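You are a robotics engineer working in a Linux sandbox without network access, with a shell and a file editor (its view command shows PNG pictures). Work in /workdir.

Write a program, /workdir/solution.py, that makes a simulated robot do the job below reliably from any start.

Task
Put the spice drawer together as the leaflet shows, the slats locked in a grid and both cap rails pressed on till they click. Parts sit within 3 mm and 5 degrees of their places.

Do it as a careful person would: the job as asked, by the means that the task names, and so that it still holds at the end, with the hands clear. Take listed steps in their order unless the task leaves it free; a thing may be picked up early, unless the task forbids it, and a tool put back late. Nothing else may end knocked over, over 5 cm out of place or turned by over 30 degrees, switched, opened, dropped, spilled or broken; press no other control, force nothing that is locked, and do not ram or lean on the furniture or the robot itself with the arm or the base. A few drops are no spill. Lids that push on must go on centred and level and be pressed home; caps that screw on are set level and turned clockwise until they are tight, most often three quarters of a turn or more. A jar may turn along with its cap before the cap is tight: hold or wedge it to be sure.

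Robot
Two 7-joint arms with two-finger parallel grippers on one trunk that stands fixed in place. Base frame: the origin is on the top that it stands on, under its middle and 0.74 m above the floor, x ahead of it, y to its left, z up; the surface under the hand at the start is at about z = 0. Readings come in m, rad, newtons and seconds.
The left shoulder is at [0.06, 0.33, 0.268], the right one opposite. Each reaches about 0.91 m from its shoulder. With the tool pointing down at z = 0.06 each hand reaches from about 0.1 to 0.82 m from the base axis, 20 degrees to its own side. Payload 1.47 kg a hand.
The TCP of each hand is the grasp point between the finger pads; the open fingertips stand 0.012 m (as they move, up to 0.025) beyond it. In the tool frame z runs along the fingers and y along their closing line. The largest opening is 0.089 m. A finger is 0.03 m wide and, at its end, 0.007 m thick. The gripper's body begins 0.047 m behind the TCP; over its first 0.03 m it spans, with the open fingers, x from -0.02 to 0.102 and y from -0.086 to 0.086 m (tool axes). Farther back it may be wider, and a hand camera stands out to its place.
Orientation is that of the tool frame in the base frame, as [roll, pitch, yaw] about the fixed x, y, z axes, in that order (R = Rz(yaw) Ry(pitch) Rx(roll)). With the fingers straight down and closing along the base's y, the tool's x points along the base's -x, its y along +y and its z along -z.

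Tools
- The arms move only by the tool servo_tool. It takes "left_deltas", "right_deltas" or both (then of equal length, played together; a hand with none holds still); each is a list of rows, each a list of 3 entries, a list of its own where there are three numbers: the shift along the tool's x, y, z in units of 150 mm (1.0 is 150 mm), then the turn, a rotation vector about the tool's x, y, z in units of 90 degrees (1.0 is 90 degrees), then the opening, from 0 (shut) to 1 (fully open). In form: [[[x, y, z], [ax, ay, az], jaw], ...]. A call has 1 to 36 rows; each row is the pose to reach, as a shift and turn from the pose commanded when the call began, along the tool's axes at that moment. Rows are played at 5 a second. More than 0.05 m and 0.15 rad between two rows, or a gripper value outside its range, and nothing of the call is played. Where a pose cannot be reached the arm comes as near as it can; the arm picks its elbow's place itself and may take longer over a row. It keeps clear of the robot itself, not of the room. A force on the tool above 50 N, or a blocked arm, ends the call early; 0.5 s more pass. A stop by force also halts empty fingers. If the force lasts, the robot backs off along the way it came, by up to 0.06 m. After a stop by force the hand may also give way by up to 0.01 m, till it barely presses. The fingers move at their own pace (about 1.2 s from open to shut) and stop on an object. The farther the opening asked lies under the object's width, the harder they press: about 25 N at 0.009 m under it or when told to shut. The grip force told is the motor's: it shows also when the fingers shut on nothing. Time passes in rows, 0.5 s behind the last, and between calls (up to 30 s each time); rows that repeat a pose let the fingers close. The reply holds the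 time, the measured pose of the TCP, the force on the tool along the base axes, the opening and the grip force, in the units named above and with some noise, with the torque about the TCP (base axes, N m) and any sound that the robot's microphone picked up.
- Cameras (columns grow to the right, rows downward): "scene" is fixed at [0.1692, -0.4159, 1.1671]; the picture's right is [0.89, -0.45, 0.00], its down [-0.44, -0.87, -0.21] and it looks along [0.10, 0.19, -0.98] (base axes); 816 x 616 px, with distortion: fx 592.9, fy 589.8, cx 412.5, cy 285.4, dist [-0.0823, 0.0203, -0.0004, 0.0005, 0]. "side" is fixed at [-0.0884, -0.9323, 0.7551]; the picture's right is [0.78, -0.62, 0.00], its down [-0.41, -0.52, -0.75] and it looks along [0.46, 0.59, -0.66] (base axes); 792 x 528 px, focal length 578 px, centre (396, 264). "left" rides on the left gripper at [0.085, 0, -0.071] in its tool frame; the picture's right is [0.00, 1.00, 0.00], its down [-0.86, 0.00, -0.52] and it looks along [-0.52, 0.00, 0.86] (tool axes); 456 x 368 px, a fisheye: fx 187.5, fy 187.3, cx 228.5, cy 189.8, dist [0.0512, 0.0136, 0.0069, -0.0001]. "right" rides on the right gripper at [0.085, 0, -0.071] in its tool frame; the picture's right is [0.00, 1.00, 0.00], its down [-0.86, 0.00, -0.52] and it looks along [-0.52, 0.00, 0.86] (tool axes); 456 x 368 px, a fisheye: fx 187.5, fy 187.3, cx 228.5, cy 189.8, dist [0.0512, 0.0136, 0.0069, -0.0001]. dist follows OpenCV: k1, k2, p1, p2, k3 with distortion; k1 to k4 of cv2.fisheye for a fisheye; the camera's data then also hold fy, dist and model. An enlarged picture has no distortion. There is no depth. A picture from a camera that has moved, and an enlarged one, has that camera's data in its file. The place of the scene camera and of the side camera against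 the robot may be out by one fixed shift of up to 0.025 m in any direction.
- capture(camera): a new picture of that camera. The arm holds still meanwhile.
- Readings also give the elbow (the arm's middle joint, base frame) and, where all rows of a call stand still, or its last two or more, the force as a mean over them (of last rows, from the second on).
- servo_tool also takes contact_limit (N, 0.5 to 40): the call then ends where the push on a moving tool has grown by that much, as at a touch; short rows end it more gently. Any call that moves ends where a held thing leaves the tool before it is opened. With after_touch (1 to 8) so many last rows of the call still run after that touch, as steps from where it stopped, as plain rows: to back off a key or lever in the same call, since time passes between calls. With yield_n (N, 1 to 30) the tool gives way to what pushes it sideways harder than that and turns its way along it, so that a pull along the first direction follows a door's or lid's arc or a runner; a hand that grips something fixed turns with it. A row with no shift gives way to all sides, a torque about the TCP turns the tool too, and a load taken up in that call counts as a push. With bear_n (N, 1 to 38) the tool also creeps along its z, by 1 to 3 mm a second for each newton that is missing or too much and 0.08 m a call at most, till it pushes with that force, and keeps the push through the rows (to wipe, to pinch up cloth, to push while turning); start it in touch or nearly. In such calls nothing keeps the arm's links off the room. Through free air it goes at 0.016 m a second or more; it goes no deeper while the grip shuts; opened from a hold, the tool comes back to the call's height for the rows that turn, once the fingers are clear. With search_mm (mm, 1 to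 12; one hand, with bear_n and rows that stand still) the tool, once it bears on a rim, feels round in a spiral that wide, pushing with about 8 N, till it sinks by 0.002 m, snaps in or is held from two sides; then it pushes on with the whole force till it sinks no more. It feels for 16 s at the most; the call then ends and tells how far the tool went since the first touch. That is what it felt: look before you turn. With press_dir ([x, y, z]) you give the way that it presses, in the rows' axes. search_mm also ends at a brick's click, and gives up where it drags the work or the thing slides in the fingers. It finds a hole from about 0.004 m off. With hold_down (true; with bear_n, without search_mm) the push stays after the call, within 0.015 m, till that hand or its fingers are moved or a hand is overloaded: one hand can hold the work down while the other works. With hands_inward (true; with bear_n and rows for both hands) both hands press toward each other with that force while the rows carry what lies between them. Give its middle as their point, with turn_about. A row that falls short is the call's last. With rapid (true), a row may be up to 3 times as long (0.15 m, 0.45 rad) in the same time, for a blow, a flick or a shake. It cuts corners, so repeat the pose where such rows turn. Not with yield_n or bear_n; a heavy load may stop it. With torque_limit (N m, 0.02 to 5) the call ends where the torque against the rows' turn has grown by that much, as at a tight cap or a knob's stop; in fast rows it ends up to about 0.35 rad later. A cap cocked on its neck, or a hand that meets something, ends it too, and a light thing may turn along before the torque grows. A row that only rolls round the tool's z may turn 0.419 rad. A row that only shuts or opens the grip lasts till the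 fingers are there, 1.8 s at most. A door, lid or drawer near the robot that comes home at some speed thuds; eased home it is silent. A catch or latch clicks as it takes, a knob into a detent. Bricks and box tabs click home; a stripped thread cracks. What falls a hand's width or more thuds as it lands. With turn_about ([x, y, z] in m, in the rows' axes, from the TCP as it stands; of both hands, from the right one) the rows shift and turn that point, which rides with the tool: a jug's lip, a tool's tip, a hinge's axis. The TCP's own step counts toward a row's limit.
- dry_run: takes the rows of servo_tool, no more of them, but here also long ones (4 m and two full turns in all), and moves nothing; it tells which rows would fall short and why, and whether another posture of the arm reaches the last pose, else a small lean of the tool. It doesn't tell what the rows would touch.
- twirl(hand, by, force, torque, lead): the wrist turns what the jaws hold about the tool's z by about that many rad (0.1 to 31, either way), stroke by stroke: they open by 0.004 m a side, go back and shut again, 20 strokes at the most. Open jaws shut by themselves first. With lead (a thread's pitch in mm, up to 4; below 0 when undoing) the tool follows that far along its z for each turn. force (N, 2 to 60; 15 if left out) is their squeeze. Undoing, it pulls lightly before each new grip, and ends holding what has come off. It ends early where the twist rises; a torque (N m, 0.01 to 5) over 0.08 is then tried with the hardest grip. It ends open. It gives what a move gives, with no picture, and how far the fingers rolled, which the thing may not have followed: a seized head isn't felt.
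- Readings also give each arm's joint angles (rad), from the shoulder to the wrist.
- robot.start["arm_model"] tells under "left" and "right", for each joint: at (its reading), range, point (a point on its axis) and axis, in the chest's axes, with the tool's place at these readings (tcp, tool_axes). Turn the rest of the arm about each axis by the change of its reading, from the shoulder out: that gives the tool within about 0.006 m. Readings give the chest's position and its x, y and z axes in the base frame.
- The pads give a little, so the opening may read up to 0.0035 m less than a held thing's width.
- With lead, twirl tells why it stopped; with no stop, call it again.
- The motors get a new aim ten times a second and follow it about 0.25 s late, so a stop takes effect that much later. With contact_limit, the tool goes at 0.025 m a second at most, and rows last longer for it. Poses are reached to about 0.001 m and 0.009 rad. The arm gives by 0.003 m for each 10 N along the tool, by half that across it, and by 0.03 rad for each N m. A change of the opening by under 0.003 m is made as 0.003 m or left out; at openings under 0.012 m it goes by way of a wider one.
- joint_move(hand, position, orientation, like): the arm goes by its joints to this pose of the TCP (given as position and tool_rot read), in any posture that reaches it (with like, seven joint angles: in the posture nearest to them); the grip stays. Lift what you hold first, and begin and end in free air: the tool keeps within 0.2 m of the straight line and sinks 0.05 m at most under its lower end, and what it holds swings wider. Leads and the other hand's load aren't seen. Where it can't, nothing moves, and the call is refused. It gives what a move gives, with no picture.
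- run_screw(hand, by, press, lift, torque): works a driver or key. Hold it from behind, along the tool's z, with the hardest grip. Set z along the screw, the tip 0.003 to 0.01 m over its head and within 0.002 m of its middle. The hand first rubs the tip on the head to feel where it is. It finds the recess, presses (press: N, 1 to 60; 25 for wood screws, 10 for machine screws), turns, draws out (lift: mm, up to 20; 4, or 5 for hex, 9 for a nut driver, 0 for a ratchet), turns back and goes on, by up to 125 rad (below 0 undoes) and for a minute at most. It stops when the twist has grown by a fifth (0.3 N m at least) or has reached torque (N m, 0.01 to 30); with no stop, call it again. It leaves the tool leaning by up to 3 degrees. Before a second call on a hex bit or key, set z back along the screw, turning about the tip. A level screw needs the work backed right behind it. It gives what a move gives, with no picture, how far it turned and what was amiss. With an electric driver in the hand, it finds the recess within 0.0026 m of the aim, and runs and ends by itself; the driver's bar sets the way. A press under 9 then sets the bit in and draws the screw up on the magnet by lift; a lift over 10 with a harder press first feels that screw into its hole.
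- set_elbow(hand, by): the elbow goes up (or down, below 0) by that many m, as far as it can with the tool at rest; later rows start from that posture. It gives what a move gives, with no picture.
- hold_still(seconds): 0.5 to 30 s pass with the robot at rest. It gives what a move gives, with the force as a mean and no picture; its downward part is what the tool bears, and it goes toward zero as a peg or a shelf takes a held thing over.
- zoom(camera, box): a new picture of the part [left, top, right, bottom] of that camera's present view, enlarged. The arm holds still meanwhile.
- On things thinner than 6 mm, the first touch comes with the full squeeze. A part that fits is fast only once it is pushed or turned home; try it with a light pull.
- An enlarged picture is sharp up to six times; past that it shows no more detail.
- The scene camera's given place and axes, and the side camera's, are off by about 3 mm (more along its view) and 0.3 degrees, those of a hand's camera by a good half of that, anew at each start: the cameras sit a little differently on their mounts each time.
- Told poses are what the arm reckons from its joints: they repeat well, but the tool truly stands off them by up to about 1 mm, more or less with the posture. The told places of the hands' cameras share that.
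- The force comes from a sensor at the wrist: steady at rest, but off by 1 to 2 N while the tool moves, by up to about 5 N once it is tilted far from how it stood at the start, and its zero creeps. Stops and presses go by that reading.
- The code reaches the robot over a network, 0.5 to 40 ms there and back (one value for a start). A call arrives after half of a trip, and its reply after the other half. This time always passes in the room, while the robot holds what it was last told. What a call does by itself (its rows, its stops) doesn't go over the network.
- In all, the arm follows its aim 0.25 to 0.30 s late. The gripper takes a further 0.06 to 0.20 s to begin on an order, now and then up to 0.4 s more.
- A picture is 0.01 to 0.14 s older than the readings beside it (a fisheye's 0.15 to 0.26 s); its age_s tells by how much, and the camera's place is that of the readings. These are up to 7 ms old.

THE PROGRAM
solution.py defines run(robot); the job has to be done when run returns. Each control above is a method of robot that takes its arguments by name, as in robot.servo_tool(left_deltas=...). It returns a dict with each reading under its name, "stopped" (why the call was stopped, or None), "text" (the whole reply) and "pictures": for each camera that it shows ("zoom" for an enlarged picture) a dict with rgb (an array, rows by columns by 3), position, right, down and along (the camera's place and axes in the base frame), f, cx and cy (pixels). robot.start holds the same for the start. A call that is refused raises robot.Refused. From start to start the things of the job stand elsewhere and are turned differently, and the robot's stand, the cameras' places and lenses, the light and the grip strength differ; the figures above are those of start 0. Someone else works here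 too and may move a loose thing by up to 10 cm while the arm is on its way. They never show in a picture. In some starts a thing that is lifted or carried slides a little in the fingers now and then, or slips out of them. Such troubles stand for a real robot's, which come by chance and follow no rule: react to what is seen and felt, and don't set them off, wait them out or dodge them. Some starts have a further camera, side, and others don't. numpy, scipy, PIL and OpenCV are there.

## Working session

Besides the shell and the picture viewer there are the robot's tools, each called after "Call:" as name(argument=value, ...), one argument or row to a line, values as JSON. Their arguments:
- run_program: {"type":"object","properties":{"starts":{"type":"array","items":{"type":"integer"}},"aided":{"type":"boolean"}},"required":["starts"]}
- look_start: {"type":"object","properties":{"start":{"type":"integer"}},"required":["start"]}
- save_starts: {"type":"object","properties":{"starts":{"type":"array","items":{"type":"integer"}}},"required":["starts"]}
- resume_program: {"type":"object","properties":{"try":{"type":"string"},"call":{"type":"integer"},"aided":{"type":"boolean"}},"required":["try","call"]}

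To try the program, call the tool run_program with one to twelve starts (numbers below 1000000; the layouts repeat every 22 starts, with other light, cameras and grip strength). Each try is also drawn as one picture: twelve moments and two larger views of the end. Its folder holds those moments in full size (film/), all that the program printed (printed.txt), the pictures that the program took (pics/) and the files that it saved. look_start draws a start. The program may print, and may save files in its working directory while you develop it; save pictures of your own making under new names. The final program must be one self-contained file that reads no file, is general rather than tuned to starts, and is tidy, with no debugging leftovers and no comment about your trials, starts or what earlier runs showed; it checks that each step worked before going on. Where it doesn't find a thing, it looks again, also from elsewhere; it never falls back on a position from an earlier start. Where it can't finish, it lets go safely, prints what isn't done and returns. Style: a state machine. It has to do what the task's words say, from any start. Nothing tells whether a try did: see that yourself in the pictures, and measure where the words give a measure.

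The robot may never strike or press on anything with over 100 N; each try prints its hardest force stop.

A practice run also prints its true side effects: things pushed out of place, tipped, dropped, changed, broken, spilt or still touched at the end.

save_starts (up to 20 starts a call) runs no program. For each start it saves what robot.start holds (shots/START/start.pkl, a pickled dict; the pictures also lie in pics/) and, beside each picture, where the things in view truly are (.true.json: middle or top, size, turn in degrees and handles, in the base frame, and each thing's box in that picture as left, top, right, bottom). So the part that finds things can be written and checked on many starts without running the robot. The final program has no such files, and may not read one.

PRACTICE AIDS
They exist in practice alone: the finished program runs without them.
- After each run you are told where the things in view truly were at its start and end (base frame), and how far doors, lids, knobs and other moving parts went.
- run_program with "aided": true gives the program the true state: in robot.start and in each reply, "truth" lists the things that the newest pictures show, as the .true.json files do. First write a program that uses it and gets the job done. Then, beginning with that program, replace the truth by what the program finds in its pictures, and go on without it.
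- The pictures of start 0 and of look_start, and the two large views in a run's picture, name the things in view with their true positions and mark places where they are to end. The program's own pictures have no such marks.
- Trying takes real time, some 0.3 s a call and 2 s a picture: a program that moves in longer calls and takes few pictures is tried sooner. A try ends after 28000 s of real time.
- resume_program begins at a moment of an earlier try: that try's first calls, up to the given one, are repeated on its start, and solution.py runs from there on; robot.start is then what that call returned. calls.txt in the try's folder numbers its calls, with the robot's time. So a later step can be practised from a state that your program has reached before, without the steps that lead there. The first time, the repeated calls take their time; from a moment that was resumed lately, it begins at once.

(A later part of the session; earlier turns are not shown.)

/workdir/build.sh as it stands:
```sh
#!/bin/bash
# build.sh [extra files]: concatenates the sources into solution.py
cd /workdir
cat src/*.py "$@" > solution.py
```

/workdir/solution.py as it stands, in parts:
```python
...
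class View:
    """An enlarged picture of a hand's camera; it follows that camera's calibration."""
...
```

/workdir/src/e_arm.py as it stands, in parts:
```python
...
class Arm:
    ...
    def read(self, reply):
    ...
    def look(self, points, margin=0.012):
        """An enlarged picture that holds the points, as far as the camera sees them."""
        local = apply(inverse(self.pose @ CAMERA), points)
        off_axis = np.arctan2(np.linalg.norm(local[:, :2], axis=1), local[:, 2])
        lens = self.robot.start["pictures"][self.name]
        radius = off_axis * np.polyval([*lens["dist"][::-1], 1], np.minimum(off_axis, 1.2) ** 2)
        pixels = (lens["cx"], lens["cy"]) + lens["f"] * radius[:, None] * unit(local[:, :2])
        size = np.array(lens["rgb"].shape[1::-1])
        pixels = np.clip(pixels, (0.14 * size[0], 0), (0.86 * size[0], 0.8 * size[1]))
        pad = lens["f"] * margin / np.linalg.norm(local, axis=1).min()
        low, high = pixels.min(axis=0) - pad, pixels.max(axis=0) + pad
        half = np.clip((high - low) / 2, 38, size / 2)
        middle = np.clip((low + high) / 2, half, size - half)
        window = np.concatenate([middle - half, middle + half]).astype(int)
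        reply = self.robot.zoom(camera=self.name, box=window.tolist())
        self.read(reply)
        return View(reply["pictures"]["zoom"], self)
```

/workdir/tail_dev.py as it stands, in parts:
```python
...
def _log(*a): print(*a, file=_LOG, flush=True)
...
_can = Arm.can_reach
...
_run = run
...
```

```bash
cd /workdir; cat src/g_job.py; cat tail_dev.py
```

```text
# ---------------------------------------------------------------- the job

class Step(NamedTuple):
    """A step of the leaflet. seat is the part's place in the frame's axes, x away from the robot;
    entrance is how high over that place the part first meets what takes it."""
    name: str
    shape: Shape
    seat: np.ndarray
    entrance: float


def step_of(name, shape, place, yaw, meets):
    return Step(name, shape, pose_of(np.array(place) * MM, (0, 0, yaw)), (meets - place[2]) * MM)


STEPS = ([step_of("the back panel", BACK, (PANEL_AT, 0, FLOOR_TOP), PI / 2, WALL_TOP),
          step_of("the front", FRONT, (-PANEL_AT, 0, FLOOR_TOP), -PI / 2, WALL_TOP)]
         + [step_of(f"the {side} short slat", SHORT, (0, y, FLOOR_TOP), 0, PANEL_TOP)
            for side, y in zip(("right", "middle", "left"), SHORT_AT)]
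         + [step_of(f"the {side} long slat", LONG, (x, 0, FLOOR_TOP), PI / 2, WALL_TOP)
            for side, x in zip(("far", "near"), LONG_AT)]
         + [step_of(f"the {side} cap rail", RAIL, (0, y, RAIL_FOOT), 0, WALL_TOP)
            for side, y in (("right", -WALL_AT), ("left", WALL_AT))])
KIT = [LEAFLET, FRONT, BACK, LONG, LONG, RAIL, RAIL, SHORT, SHORT, SHORT, BATTEN, BATTEN]

CLEARANCE = 0.022
HOVER = 0.025
STAND_OFF = 0.06
OFF_MIDDLE = 0.051
NUDGES = ((0, 0), (0.8, 0), (0, 1.3), (0, -1.3), (1.5, 0), (-0.9, 0), (0.8, 2), (0.8, -2))
VISITS = 12


class State(Enum):
    SURVEY = auto()
    CALIBRATE = auto()
    IDENTIFY = auto()
    CHOOSE = auto()
    LOCATE = auto()
    SEARCH = auto()
    PICK = auto()
    RESTAGE = auto()
    HAND_OVER = auto()
    ALIGN = auto()
    INSERT = auto()
    PRESS = auto()
    VERIFY = auto()
    RECOVER = auto()
    INSPECT = auto()
    FINISH = auto()


def core_corners(thing):
    return apply(thing.pose, list(itertools.product(*thing.shape.core.T)))


def ends_of(shape):
    """The two ends of a part's foot, in its axes."""
    return np.array([(x, 0, 0) for x in shape.core[:, 0]])


def flips_of(shape):
    """The turns that leave a part as it was."""
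    return [np.eye(4)] + [pose_of(turn=(0, 0, PI))] * (shape not in (BACK, FRONT))


class Bench:
    """What is known of the things on the table, and the moves and looks among them."""

    def __init__(self, robot):
        self.arms = [Arm(robot, name) for name in ("left", "right")]
        self.frame, self.fixtures, self.parts, self.fitted = None, [], [], {}

    def things(self, *left_out):
        return [thing for thing in [self.frame] + self.fixtures + self.parts
                if thing and thing not in left_out]

    def room(self, *left_out):
        """The solid that hands and their loads keep off: the things, the table, the arms' feet."""
        return solid_of(self.things(*left_out), (np.eye(4), TABLE),
                        *[(pose_of((*arm.shoulder, 0)), PILLAR) for arm in self.arms])

    def partner(self, arm):
        return self.arms[arm is self.arms[0]]

    def nearest_arms(self, position):
        return sorted(self.arms, key=lambda arm: np.linalg.norm(position[:2] - arm.shoulder))

    def move(self, arm, goal):
        """Up, across at the least height that is clear, and down to the goal."""
        room, hand, best = self.room(arm.held), hand_boxes(max(arm.opening, arm.width)), None
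        load = [(np.eye(4), hand)] + ([(arm.hold, arm.held.shape.boxes)] if arm.held else [])
        for height in max(arm.aim[2, 3], goal[2, 3]) + np.arange(0, 0.25, 0.02):
            start, above = (raised(pose, height - pose[2, 3]) for pose in (arm.aim, goal))
            across = [start] + arm.sweep(start, above)
            gap = min(Solid(*[(pose @ at, boxes) for at, boxes in load]).gap(room) for pose in across)
            if best is None or gap > best[0] + MM:
                best = gap, line(arm.aim, start, 0.02) + across + [above] + line(above, goal, 0.025)
            if gap > CLEARANCE:
                break
        arm.go(best[1])

    def park(self, arm):
        if distance(arm.aim, arm.home) > 0.01:
            self.move(arm, arm.home)
            arm.straighten()

    def views_from(self, arm, poses, points):
        self.park(self.partner(arm))
        views = []
        for pose in poses:
            self.move(arm, arm.kept_in_reach(pose))
            views.append(arm.look(points))
        return views

    def ring(self, arm, middle, height, radius):
        """Views of the surroundings of a point from four sides."""
        wrists = np.linspace(0.25, 1.75, 4)[::1 if arm.split(arm.aim)[0] < PI else -1] * PI
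        poses = [hand_pose((*middle[:2], height + 0.03 * (k % 2)), arm.bearing(middle) + wrist)
                 for k, wrist in enumerate(wrists)]
        points = [(middle[0] + radius * np.cos(turn), middle[1] + radius * np.sin(turn), 0.05)
                  for turn in np.arange(8) * PI / 4]
        return self.views_from(arm, poses, points)

    def tour(self, height=0.33):
        """Views of the whole table: each hand goes over its half in a zigzag."""
        views = []
        for arm in sorted(self.arms, key=lambda arm: distance(arm.aim, arm.home)):
            self.park(arm)
        for arm in self.arms:
            outer, middle = WORKSPACE[int(arm.side > 0), 1] - 0.12 * arm.side, WORKSPACE[:, 1].mean()
            for k, y in enumerate(np.linspace(outer, middle, 7)):
                pose = hand_pose((0.27 + 0.18 * (k % 2), y, height), arm.side * PI / 2)
                points = [(x, y + side * arm.side, 0.03) for x in (0.12, 0.58) for side in (-0.24, 0.2)]
                views += self.views_from(arm, [pose], points)
        return views

    def place_frame(self, pose):
        """Sets the frame's pose, level and facing the robot; the fitted parts go with it."""
        top = pose_of((0, 0, WALL_TOP * MM), (0, 0, PI * (pose[0, 0] < 0)))
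        self.frame.pose = raised(levelled(pose @ top), -WALL_TOP * MM)
        for part, place in self.fitted.items():
            part.pose = self.frame.pose @ place

    def refit_frame(self, views):
        """Measures the frame anew; tells whether the views show it near its last place."""
        for spread in (spread_of((1.5, 1.5, 0.8), (0.001, 0.001, 0.006)),
                       spread_of((8, 8, 0.8), (0.001, 0.001, 0.04))):
            fit = Fit(self.frame, views, self.things(self.frame), spread)
            if fit.support > 0.4:
                self.place_frame(fit.pose)
                return True
        return False

    def add(self, things):
        """Takes in things that were found; a part that stands just over the table is in a rack."""
        for thing in things:
            (self.parts if thing.shape in (*RACKS, RAIL) else self.fixtures).append(thing)
            if thing.shape in RACKS and thing.pose[2, 2] > 0.99 and abs(thing.pose[2, 3] - 0.005) < 0.0025:
                self.fixtures.append(Thing(RACKS[thing.shape], thing.pose))

    def missing(self):
        shapes = list(KIT)
        for thing in self.things():
            if thing.shape in shapes:
                shapes.remove(thing.shape)
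        return shapes


class Job(Bench):
    """The state machine: each state is a method that returns the next state."""

    def __init__(self, robot):
        super().__init__(robot)
        self.steps, self.views, self.visits = list(STEPS), [], Counter()
        self.arm = self.part = self.grasp = self.flip = None
        self.spoilt, self.caught, self.away, self.clicked = [], 0, 1, False

    def run(self):
        state = State.SURVEY
        while state is not State.FINISH:
            self.visits[state] += 1
            if self.visits[state] > VISITS:
                break
            try:
                state = getattr(self, state.name.lower())()
            except Dropped:
                state = State.SEARCH
            except Blocked:
                state = State.RECOVER
        self.finish()

    @property
    def step(self):
        return self.steps[0]

    def target(self, flip):
        """Where the step's part belongs; a short slat follows the panels' play in their grooves."""
        seat = self.step.seat
        if self.step.shape is SHORT:
            back, front = (place[1, 3] for place in list(self.fitted.values())[:2])
            seat = (pose_of((0, (back + front) / 2, 0)) @ seat
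                    @ pose_of(turn=(0, 0, (back - front) / (2 * PANEL_AT * MM))))
        return self.frame.pose @ seat @ flip

    # ---- finding the kit

    def survey(self):
        self.views = self.tour(0.33 + 0.03 * (self.visits[State.SURVEY] - 1))
        if self.frame:
            return State.IDENTIFY
        for self.frame in find([FRAME], self.views, []):
            return State.CALIBRATE
        return State.SURVEY if self.visits[State.SURVEY] < 3 else State.FINISH

    def calibrate(self):
        views = [view for arm in self.arms[::-1] for view in self.ring(arm, self.frame.middle, 0.22, 0.18)]
        calibrate(self.frame, views, self.things(self.frame))
        self.place_frame(self.frame.pose)
        return State.IDENTIFY

    def identify(self):
        self.add(find(self.missing(), self.views, self.things(), self.visits[State.SURVEY] > 2))
        complete = all(shape in (LEAFLET, BATTEN) for shape in self.missing())
        return State.CHOOSE if complete or self.visits[State.SURVEY] > 2 else State.SURVEY

    # ---- taking a part

    def choose(self):
        if not self.steps:
            return State.INSPECT
        self.visits.clear()
        self.spoilt, self.caught, self.clicked = [], 0, False
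        loose = [part for part in self.parts if part.shape is self.step.shape and part not in self.fitted]
        self.part = min(loose, key=lambda part: distance(part.pose, self.frame.pose @ self.step.seat),
                        default=None)
        return State.LOCATE if self.part else State.SEARCH

    def seat_flip(self, arm, grasp):
        """The way round in which this grasp can bring the part to its seat, if there is one."""
        if grasp.quarter or abs(grasp.along) > OFF_MIDDLE:
            return None
        room, wrist = self.room(self.part), arm.split(self.part.pose @ grasp.pose)[0]
        flips = [flip for flip in flips_of(self.part.shape) if arm.may_reach(self.target(flip) @ grasp.pose)
                 and grasp.clears(self.target(flip), room)]
        return min(flips, key=lambda flip: abs(arm.split(self.target(flip) @ grasp.pose)[0] - wrist),
                   default=None)

    def plan(self):
        """Chooses the arm and the grasp for the part as it lies; tells whether there are any."""
        part, room, options = self.part, self.room(self.part), []
        for quarter in range(4):
            slant = (part.pose @ pose_of(turn=(quarter * PI / 2, 0, 0)))[2, 2]
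            for rank, arm in enumerate(self.nearest_arms(part.middle) if slant > 0.55 else ()):
                for grasp in grasps_of(part.shape, quarter):
                    outwards = (part.pose @ grasp.pose)[0, 0] > 0
                    options.append((grasp.cost + 3 * rank + 6 * (1 - slant) + 2 * (quarter > 0)
                                    + 0.3 * (not outwards), arm, grasp))
        trials = 0
        for _, arm, grasp in sorted(options, key=lambda option: option[0]):
            tool = part.pose @ grasp.pose
            if (not arm.may_reach(tool) or any(distance(tool, old) < 0.015 for old in self.spoilt)
                    or not grasp.clears(part.pose, room)):
                continue
            flip = self.seat_flip(arm, grasp)
            if flip is None and not (grasp.quarter or part.shape is RAIL):
                continue
            self.park(self.partner(arm))
            seat = [] if flip is None else [raised(self.target(flip) @ grasp.pose, height)
                                            for height in (self.step.entrance + HOVER, 0)]
            if arm.can_reach([backed(tool, STAND_OFF), tool] + seat):
                self.arm, self.grasp, self.flip = arm, grasp, flip
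                return True
            trials += 1
            if trials > 30:
                break
        return False

    def locate(self):
        if not self.plan():
            return State.SEARCH if self.visits[State.SEARCH] < 2 else State.FINISH
        arm, part, expected = self.arm, self.part, self.part.pose
        arm.opening = self.grasp.opening
        self.move(arm, backed(part.pose @ self.grasp.pose, STAND_OFF))
        fit = Fit(part, [arm.look(core_corners(part))], self.things(part),
                  self.spread_as_it_lies(part))
        if not fit.good:
            return State.SEARCH
        part.pose = fit.pose
        moved = np.linalg.norm(apply(expected, ends_of(part.shape)) - apply(part.pose, ends_of(part.shape)), axis=1)
        return State.PICK if moved.max() < 0.004 else State.LOCATE

    def spread_as_it_lies(self, part):
        """The doubt in a resting part's pose: it is mostly level, along the table."""
        upright = np.abs(part.pose[2, :3])
        return spread_of(2.5 - 1.8 * upright, 0.003 + 0.012 * upright)

    def search(self):
        lost, shape = self.part, self.step.shape
        if lost in self.parts:
            self.parts.remove(lost)
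        for arm in self.arms:
            arm.let_go(FULL_OPENING)
            arm.glide(raised(arm.aim, max(0, 0.24 - arm.aim[2, 3])))
        near = lost is not None and self.visits[State.SEARCH] % 3
        views = (self.ring(self.nearest_arms(lost.middle)[0], lost.middle, 0.26, 0.24) if near
                 else self.tour())
        self.refit_frame(views)
        for self.part in find([shape], views, self.things(), any_way_up=True):
            self.parts.append(self.part)
            return State.VERIFY if self.misfit() < 0.004 else State.LOCATE
        return State.SEARCH if self.visits[State.SEARCH] < 6 else State.FINISH

    def close_on(self, arm, grasp):
        """Goes in from the stand-off and shuts the fingers; tells whether they hold the part."""
        part, goal = self.part, self.part.pose @ grasp.pose
        arm.glide(backed(goal, 0.032), 0.015)
        if arm.feel(goal, 5):
            if distance(arm.pose, goal) > 0.003:
                return False
            arm.glide(backed(arm.aim, 1.2 * MM))
        rest = arm.load
        arm.grip(0)
        if abs(arm.width - grasp.width) > 0.003:
            arm.grip(grasp.opening)
            return False
        off = step_between(goal, arm.pose) * (1, 0, 1, 0, 1, 0)
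        arm.take(part, inverse(grasp.pose @ pose_of(off[:3], off[3:])))
        arm.glide(arm.eased(arm.load - rest))
        return True

    def pick(self):
        arm, grasp = self.arm, self.grasp
        if not self.close_on(arm, grasp):
            self.spoilt += [self.part.pose @ grasp.pose] * (self.visits[State.PICK] > 1)
            arm.glide(backed(arm.aim, STAND_OFF), 0.015)
            return State.SEARCH
        arm.glide(raised(arm.aim, 0.03), 0.008)
        return self.after_grasp()

    def after_grasp(self):
        if self.grasp.quarter:
            return State.HAND_OVER
        return State.RESTAGE if self.flip is None else State.ALIGN

    def free_place(self):
        """The nearest pose on the table with room all round the held part."""
        part, arm, others = self.part, self.arm, solid_of(self.things(self.part))
        shifts = sorted(itertools.product(np.arange(-0.2, 0.21, 0.01), repeat=2), key=np.linalg.norm)
        for shift in shifts:
            pose = pose_of((*shift, -part.pose[2, 3])) @ levelled(part.pose)
            if (within_reach(apply(pose, ends_of(part.shape)), 0.06).all()
                    and arm.may_reach(pose @ inverse(arm.hold))
                    and np.linalg.norm(pose[:2, 3] - arm.shoulder) > REACH[0] + 0.06
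                    and Solid((pose, part.shape.boxes)).gap(others) > 0.032):
                return pose
        return None

    def put_down(self):
        arm, place = self.arm, self.free_place()
        if place is not None:
            self.move(arm, raised(place @ inverse(arm.hold), 0.02))
        arm.feel(raised(arm.aim, -0.024 if place is not None else -0.2), 4)
        arm.let_go(self.grasp.width + 0.012)
        arm.glide(raised(arm.aim, STAND_OFF), 0.015)

    def restage(self):
        self.put_down()
        self.part.pose = raised(levelled(self.part.pose), -self.part.pose[2, 3])
        return State.LOCATE

    def hand_over(self):
        return State.FINISH

    # ---- fitting it

    def align(self):
        arm, part = self.arm, self.part
        hover = raised(self.target(self.flip) @ inverse(arm.hold), self.step.entrance + HOVER)
        self.move(arm, hover)
        edge = apply(arm.pose, [(x, 0, 0) for x in (0.02, 0.12)])
        views = [arm.look(edge), arm.look(core_corners(self.frame))]
        if not self.refit_frame(views):
            views = self.ring(arm, self.frame.middle, 0.3, 0.24)
            for frame in find([FRAME], views, self.things(self.frame, *self.fitted)):
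                self.place_frame(frame.pose)
            return State.ALIGN
        fit = Fit(part, views[:1], self.things(part), spread_of((0.6, 0.7, 3), (0.004, 0.02, 0.004)),
                  pivot=inverse(arm.hold)[:3, 3])
        self.note(fit)
        arm.take(part, inverse(arm.pose) @ fit.pose)
        wanted = raised(self.target(self.flip) @ inverse(arm.hold), self.step.entrance + HOVER)
        near = distance(hover, wanted) < 0.01 and angle_between(hover, wanted) < 0.04
        return State.INSERT if near else State.ALIGN

    def note(self, *anything):
        pass

    def insert(self):
        arm, part, entrance = self.arm, self.part, self.step.entrance
        along, across = NUDGES[self.caught % len(NUDGES)]
        target = self.target(self.flip) @ pose_of((self.away * along * MM, across * MM, 0))
        entry, rest = raised(target @ inverse(arm.hold), entrance + 0.003), arm.load
        arm.glide(entry, 0.01)
        arm.settle(entry, apply(arm.hold, ends_of(part.shape)))
        height, pushes = entrance, 0
        while height > -0.01 and pushes < 3:
            drop = 0.0065 if height > entrance - 0.008 else 0.01
            met = arm.feel(raised(arm.eased(arm.load - rest), -drop), 10 + 4 * pushes)
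            load, height = arm.load - rest, part.pose[2, 3] - target[2, 3]
            tipping = load[3:] @ part.pose[:3, 1]
            self.note(height, load, met)
            if met or load[2] > 3 or abs(tipping) > 0.25:
                if height > entrance - 0.0045:
                    self.caught += 1
                    self.away = np.sign(tipping) if abs(tipping) > 0.1 else self.away
                    return State.ALIGN
                pushes += 3 if height < 0.005 else 1
        arm.glide(raised(arm.aim, GIVE[2] * max(0, arm.load[2] - rest[2])))
        arm.let_go(self.grasp.width + 0.014)
        arm.glide(backed(arm.aim, 0.04), 0.012)
        part.pose = self.target(self.flip)
        return State.PRESS if part.shape is RAIL else State.VERIFY

    def press(self):
        arm, part = self.arm, self.part
        top, snaps = part.shape.core.mean(axis=0), arm.snaps
        top[2] = part.shape.core[1, 2] + tip_reach(0)
        yaw = arm.split(arm.aim)[1]
        arm.grip(0)
        for along in (0, 0.07, -0.07):
            touch = hand_pose(apply(part.pose, top + (along, 0, 0)), yaw)
            self.move(arm, raised(touch, 0.025))
            rest = arm.load
            arm.glide(raised(touch, 0.01))
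            arm.feel(raised(arm.aim, -0.1), 5)
            for _ in range(8):
                if arm.snaps > snaps or arm.load[2] - rest[2] > (38 if part.shape is RAIL else 12):
                    break
                arm.play(line(arm.aim, raised(arm.aim, -0.0025), 0.002) + [raised(arm.aim, -0.0025)] * 2)
                self.note(arm.pose[2, 3] - touch[2, 3], arm.load - rest, arm.snaps)
            arm.glide(raised(arm.pose, 0.02), 0.01)
            if arm.snaps > snaps or part.shape is not RAIL:
                break
        self.clicked |= arm.snaps > snaps
        return State.VERIFY

    def misfit(self):
        """How far the part's ends are from their places."""
        ends = ends_of(self.part.shape) + (0, 0, 0.02)
        return min(np.linalg.norm(apply(self.part.pose, ends) - apply(self.target(flip), ends), axis=1).max()
                   for flip in flips_of(self.part.shape))

    def verify(self):
        arm, part = self.arm, self.part
        arm.opening = FULL_OPENING
        above = hand_pose((*part.middle[:2], 0.21), arm.split(arm.aim)[1])
        views = self.views_from(arm, [above @ pose_of((0, aside, 0)) for aside in (-0.07, 0.07)],
                                core_corners(part))
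        self.refit_frame(views)
        fit = Fit(part, views, self.things(part), spread_of((1.5, 1.2, 3), (0.01, 0.015, 0.006)))
        self.note(fit)
        if not fit.good:
            return State.SEARCH
        part.pose = fit.pose
        if self.misfit() > 0.0028:
            return State.PRESS if self.visits[State.PRESS] < 2 else State.LOCATE
        self.fitted[part] = inverse(self.frame.pose) @ part.pose
        self.steps.pop(0)
        arm.straighten()
        return State.CHOOSE

    def recover(self):
        for arm in self.arms:
            arm.play(line(arm.aim, raised(arm.aim, 0.04), 0.01))
            arm.straighten()
        if self.part is None:
            return State.SURVEY
        return self.after_grasp() if self.arm and self.arm.held else State.SEARCH

    def inspect(self):
        return State.FINISH

    def finish(self):
        for arm in self.arms:
            if arm.held:
                self.put_down()
        for arm in self.arms:
            self.park(arm)
        print("Not done: " + ", ".join(step.name for step in self.steps) if self.steps
              else "The drawer is assembled.")


def run(robot):
    Job(robot).run()


# ================= development hooks
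import pickle, time
_LOG = open('log.txt', 'w'); _VIEWS = []; _T0 = time.process_time(); _CTX = {'state': '', 't': 0}
np.set_printoptions(precision=4, suppress=True, linewidth=170)
def _show(p): return '(%.1f %.1f %.1f | %.2f %.2f %.2f)' % (*(p[:3, 3] * 1000), *Rotation.from_matrix(p[:3, :3]).as_euler('xyz', degrees=True))
def _log(*a): print(*a, file=_LOG, flush=True)
def _pack(things): return [(t.shape.name, t.pose, t.shape.boxes) for t in things if t.shape]
_look = Arm.look
def _look2(self, *a, **k):
    v = _look(self, *a, **k); v.n = len(_VIEWS); j = _CTX['job']
    _VIEWS.append(dict(tag=_CTX['state'], arm=self.name, told=v.told, focal=v.focal, centre=v.centre, rgb=v.image.astype(np.uint8), gripper=v.gripper, mount=self.mount, things=_pack(j.things()), truth=_CTX.get('truth'), held=self.held and (self.held.shape.name, self.hold)))
    if _CTX.get('truth') and j.part and _CTX['state'] not in ('survey', 'calibrate'):
        t = min(_CTX['truth'], key=lambda t: np.linalg.norm(t['centre'] - j.part.middle))
        _log('    truth', t['name'], t['centre'], t['yaw'], t['tilt'], t['foot_top_z'], 'believed', j.part.middle)
    return v
Arm.look = _look2
_read = Arm.read
def _read2(self, reply):
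    _CTX['t'] = reply.get('time_s', 0); _CTX['calls'] = _CTX.get('calls', -2) + 1
    if reply.get('truth'): _CTX['truth'] = reply['truth']
    x = [l for l in reply.get('text', '').splitlines() if not l.startswith(('left', 'right', 'chest', 'time')) and 'as much as was asked' not in l and 'picture' not in l]
    if x and _CTX['state']: _log('    !', self.name, ' / '.join(x)[:300])
    _read(self, reply)
Arm.read = _read2
_can = Arm.can_reach
def _can2(self, poses):
    r = _can(self, poses); _CTX['calls'] += 1
    if not r: _log('    no reach', self.name, [_show(p) for p in poses])
    return r
Arm.can_reach = _can2
_settle = Arm.settle
def _settle2(self, goal, points):
    c = _CTX['calls']; m0 = (apply(self.pose, points) - apply(goal, points)) * 1000; _settle(self, goal, points)
    _log('    settle', np.round(m0.ravel(), 1), '->', np.round((apply(self.pose, points) - apply(goal, points)).ravel() * 1000, 1), 'in', _CTX['calls'] - c)
Arm.settle = _settle2
_fit = Fit.__init__
def _fit2(self, thing, views, others, spread, *a, **k):
    _fit(self, thing, views, others, spread, *a, **k)
    if _CTX['state'] != 'calibrate':
        pv = pose_of(k.get('pivot', thing.shape.middle))
        _log('    fit', thing.shape.name, 'v%d-%d' % (views[0].n, views[-1].n), _show(self.pose), 'step', np.round(step_between(thing.pose @ pv, self.pose @ pv) * 1000, 1), 'sup %.2f end %.2f n %d' % (self.support, self.end_support, self.seen))
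Fit.__init__ = _fit2
def _note(self, *a):
    if not isinstance(a[0], Fit): _log('     ', '%.1f' % (a[0] * 1000), *[np.round(x, 2) if isinstance(x, np.ndarray) else x for x in a[1:]])
Job.note = _note
def _wrap(name):
    f = getattr(Job, name)
    def g(self):
        _CTX['state'] = name; _CTX['job'] = self; _CTX.setdefault('seq', []).append(name)
        _log('%s [%s] call %d t=%.0f cpu=%.0f' % (name.upper(), self.steps[0].name if self.steps else '', _CTX['calls'], _CTX['t'], time.process_time() - _T0))
        try: return f(self)
        except (Dropped, Blocked) as e:
            _log('    **', type(e).__name__, [_show(a.pose) for a in self.arms]); _CTX['seq'].append(type(e).__name__.upper()); raise
        finally:
            if name == 'calibrate': _log('    mounts', [_show(a.mount) for a in self.arms], _show(self.frame.pose))
            if name in ('pick', 'hand_over') and self.grasp: _log('    grasp', self.arm.name, 'q', self.grasp.quarter, 'along %.0f open %.0f w %.1f' % (self.grasp.along * 1000, self.grasp.opening * 1000, self.arm.width * 1000), _show(self.grasp.pose))
    setattr(Job, name, g)
for _s in State: _wrap(_s.name.lower())
_run = run
def run(robot):
    try: _run(robot)
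    finally:
        pickle.dump(_VIEWS, open('data.pkl', 'wb'))
        c = Counter(_CTX['seq']); base = dict(survey=1, calibrate=1, identify=1, choose=10, locate=9, pick=9, align=9, insert=9, verify=9, press=2, inspect=1, finish=1)
        print('extra', {k: v - base.get(k, 0) for k, v in c.items() if v != base.get(k, 0)}, 't=%.0f cpu=%.0f' % (_CTX['t'], time.process_time() - _T0))
```

```bash
cd /workdir; cat dev.py; ls runs | tail -8; ls runs/013_start8; head -c 1500 runs/013_start8/calls.txt
```

```text
"""dev harness: loads src/*.py into this module"""
import glob, pickle, sys, time, json, os
exec(compile(''.join(open(f).read() for f in sorted(glob.glob('/workdir/src/*.py'))), '/workdir/_all.py', 'exec'))
open('/workdir/_all.py','w').write(''.join(open(f).read() for f in sorted(glob.glob('/workdir/src/*.py'))))
from view import tile
np.set_printoptions(precision=4, suppress=True, linewidth=170)
class FakeArm:
    def __init__(s, name): s.name=name; s.mount=np.eye(4)
def mkview(d, arms):
    v=View.__new__(View); v.arm=arms[d['arm']]; v.told=d['told']; v.focal=d['focal']; v.centre=d['centre']; v.rgb=d['rgb']
    v.image=d['rgb'].astype(np.float32); v.size=np.array(v.image.shape[1::-1]); v.gripper=d['gripper']; v.tag=d.get('tag'); return v
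def loadviews(path):
    arms={n:FakeArm(n) for n in ('left','right')}
    return [mkview(d,arms) for d in pickle.load(open(path,'rb'))], arms
def draw(v, things, others=(), s=2, gain=1.4, label='', crop=None):
    im=v.image[:,:,::-1]
    im=(255*(im/255.)**(1/gain)).astype(np.uint8)
    im=cv2.resize(im,None,fx=s,fy=s,interpolation=cv2.INTER_CUBIC)
    cols=[(0,255,0),(255,255,0),(0,0,255),(255,0,255),(0,255,255),(255,128,0)]
    for k,t in enumerate(things):
        idx=v.visible(t,[o for o in list(things)+list(others) if o is not t])
        px=(v.project(apply(t.pose,t.shape.points[idx]))[0]+0.5)*s-0.5
        for p in px: cv2.circle(im,(int(p[0]*16),int(p[1]*16)),10,cols[k%6],-1,cv2.LINE_AA,4)
    cv2.putText(im,label,(2,14),0,0.5,(0,255,0),1)
    if crop is not None: im=im[crop[1]*s:crop[3]*s,crop[0]*s:crop[2]*s]
    return im
def upright(x,y,z,yaw): return pose_of((x,y,z),(0,0,np.radians(yaw)))
def true_things(start):
    T={}
    for f in glob.glob(f'/workdir/shots/{start%22}/pics/*.true.json'):
        j=json.load(open(f)); j=j if isinstance(j,list) else j.get('things')
        for t in j: T[(t['name'],tuple(t['centre']))]=t
    return list(T.values())
def thing_from_truth(t):
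    n=t['name']; c=np.array(t['centre']); yaw=t['yaw']
    sh={'drawer frame':FRAME,'drawer back panel':BACK,'spice drawer front':FRONT,'short divider slat':SHORT,'long divider slat':LONG,'cap rail':RAIL}.get(n)
    if sh is None: return None
    return sh,c,yaw
def show(p): return '(%.1f %.1f %.1f | %.2f %.2f %.2f)'%(*(p[:3,3]*1000),*Rotation.from_matrix(p[:3,:3]).as_euler('xyz',degrees=True))
def scene_of(start):
    out=[]
    for t in true_things(start):
        r=thing_from_truth(t)
        if r is None: continue
        sh,c,yaw=r
        if sh in (FRAME,RAIL): yaw+=90
        p=upright(*c,yaw)@pose_of(-sh.middle)
        out.append(Thing(sh,p))
    out+= [Thing(BATTEN,upright(0.33,0.229,0,0)),Thing(BATTEN,upright(0.33,-0.590,0,0))]
    out+=[Thing(RACKS[t.shape],t.pose) for t in out if t.shape in RACKS and t.pose[2,3]>0.003]
    return out
012_start0
012_start16
012_start19
012_start21
012_start3
012_start8
013_start1
013_start8
calls.txt
data.pkl
film
film.png
log.txt
pics
printed.txt
solution.py
1 7.5 s servo_tool
2 8.4 s joint_move
3 15.9 s servo_tool
4 17.1 s joint_move
5 21.4 s servo_tool
6 21.5 s zoom
```

```bash
cd /workdir; python - <<'E'
s=open('src/e_arm.py').read()
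s=s.replace("""        reply = self.robot.zoom(camera=self.name, box=window.tolist())
        self.read(reply)
        return View(reply["pictures"]["zoom"], self)""","""        return View(self.robot.zoom(camera=self.name, box=window.tolist())["pictures"]["zoom"], self)""")
open('src/e_arm.py','w').write(s)
s=open('tail_dev.py').read()
s=s.replace("""    _CTX['t'] = reply.get('time_s', 0); _CTX['calls'] = _CTX.get('calls', -2) + 1
    if reply.get('truth'): _CTX['truth'] = reply['truth']
""","""    _CTX['t'] = reply.get('time_s', 0)
""")
s=s.replace("r = _can(self, poses); _CTX['calls'] += 1","r = _can(self, poses)")
s=s.replace("""def run(robot):
    try: _run(robot)
""","""class _Robot:
    def __init__(s, r): s._r = r
    def __getattr__(s, k):
        f = getattr(s._r, k)
        if k in ('start', 'Refused'): return f
        def g(**kw):
            _CTX['calls'] += 1
            try: r = f(**kw)
            except s._r.Refused as e:
                _log('    refused', k, str(e)[:200]); raise
            if r.get('truth'): _CTX['truth'] = r['truth']
            return r
        return g
def run(robot):
    _CTX['calls'] = 0
    try: _run(_Robot(robot))
""")
open('tail_dev.py','w').write(s)
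E
./build.sh tail_dev.py; python -c "import ast;ast.parse(open('solution.py').read())"
```

```text
(no output)
```

Call:
run_program(
  starts=[8,1],
  aided=true,
)

```text
start 8: the program ran to its end; ended at 1204 s after 635 calls; force stops 1, the hardest at 53 N; side effects: none; picture: runs/014_start8/film.png
truly, at the start (base frame, m): drawer back panel middle [0.33, 0.025, 0.04], turned 180.0 degrees; spice drawer front middle [0.33, -0.499, 0.055], turned 0.0 degrees; short divider slat middle [0.33, 0.078, 0.032], turned 0.0 degrees; short divider slat middle [0.33, 0.126, 0.032], turned 0.0 degrees; short divider slat middle [0.33, 0.174, 0.032], turned 0.0 degrees; long divider slat middle [0.33, -0.385, 0.032], turned 0.0 degrees; long divider slat middle [0.33, -0.433, 0.032], turned 0.0 degrees; cap rail middle [0.35, 0.315, 0.007], turned 91.0 degrees; cap rail middle [0.337, -0.668, 0.007], turned -59.0 degrees; drawer leaflet middle [0.586, -0.13, 0.133], turned -91.0 degrees; drawer frame middle [0.315, -0.18, 0.046], turned -90.0 degrees
truly, at the end (base frame, m): drawer back panel middle [0.421, -0.182, 0.043], turned 89.0 degrees; spice drawer front middle [0.191, -0.179, 0.058], turned -91.0 degrees; short divider slat middle [0.317, -0.248, 0.035], turned -1.0 degrees; short divider slat middle [0.318, -0.181, 0.035], turned -1.0 degrees; short divider slat middle [0.318, -0.114, 0.035], turned -1.0 degrees; long divider slat middle [0.351, -0.182, 0.035], turned 89.0 degrees; long divider slat middle [0.284, -0.181, 0.035], turned 89.0 degrees; cap rail middle [0.317, -0.043, 0.088], turned 89.0 degrees; cap rail middle [0.316, -0.319, 0.086], turned -91.0 degrees
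Not done: the left cap rail
extra {'survey': 1, 'identify': 1, 'choose': -1, 'locate': 2, 'pick': 1, 'align': 3, 'insert': 3, 'verify': 1, 'press': 1, 'restage': 1, 'search': 6} t=1204 cpu=150

start 1: the program ran to its end; ended at 806 s after 453 calls; force stops 0; side effects: none; picture: runs/014_start1/film.png
truly, at the start (base frame, m): drawer back panel middle [0.33, 0.025, 0.04], turned -180.0 degrees; spice drawer front middle [0.33, -0.499, 0.055], turned 0.0 degrees; short divider slat middle [0.33, 0.078, 0.032], turned 0.0 degrees; short divider slat middle [0.33, 0.126, 0.032], turned 0.0 degrees; short divider slat middle [0.33, 0.174, 0.032], turned 0.0 degrees; long divider slat middle [0.33, -0.385, 0.032], turned 0.0 degrees; long divider slat middle [0.33, -0.433, 0.032], turned 0.0 degrees; cap rail middle [0.319, 0.259, 0.007], turned -79.0 degrees; cap rail middle [0.362, -0.668, 0.007], turned -79.0 degrees; drawer leaflet middle [0.579, -0.139, 0.133], turned -90.0 degrees; drawer frame middle [0.315, -0.18, 0.046], turned -90.0 degrees
truly, at the end (base frame, m): drawer back panel middle [0.42, -0.18, 0.043], turned 90.0 degrees; spice drawer front middle [0.189, -0.179, 0.058], turned -90.0 degrees; short divider slat middle [0.315, -0.247, 0.035], turned 0.0 degrees; short divider slat middle [0.315, -0.18, 0.035], turned 0.0 degrees; short divider slat middle [0.315, -0.113, 0.035], turned 0.0 degrees; long divider slat middle [0.349, -0.18, 0.035], turned 90.0 degrees; long divider slat middle [0.281, -0.18, 0.035], turned 90.0 degrees; cap rail middle [0.315, -0.042, 0.086], turned -90.0 degrees; cap rail middle [0.315, -0.318, 0.086], turned -90.0 degrees
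The drawer is assembled.
extra {'survey': 1, 'identify': 1, 'locate': 1, 'align': 3, 'insert': 3} t=806 cpu=61
```

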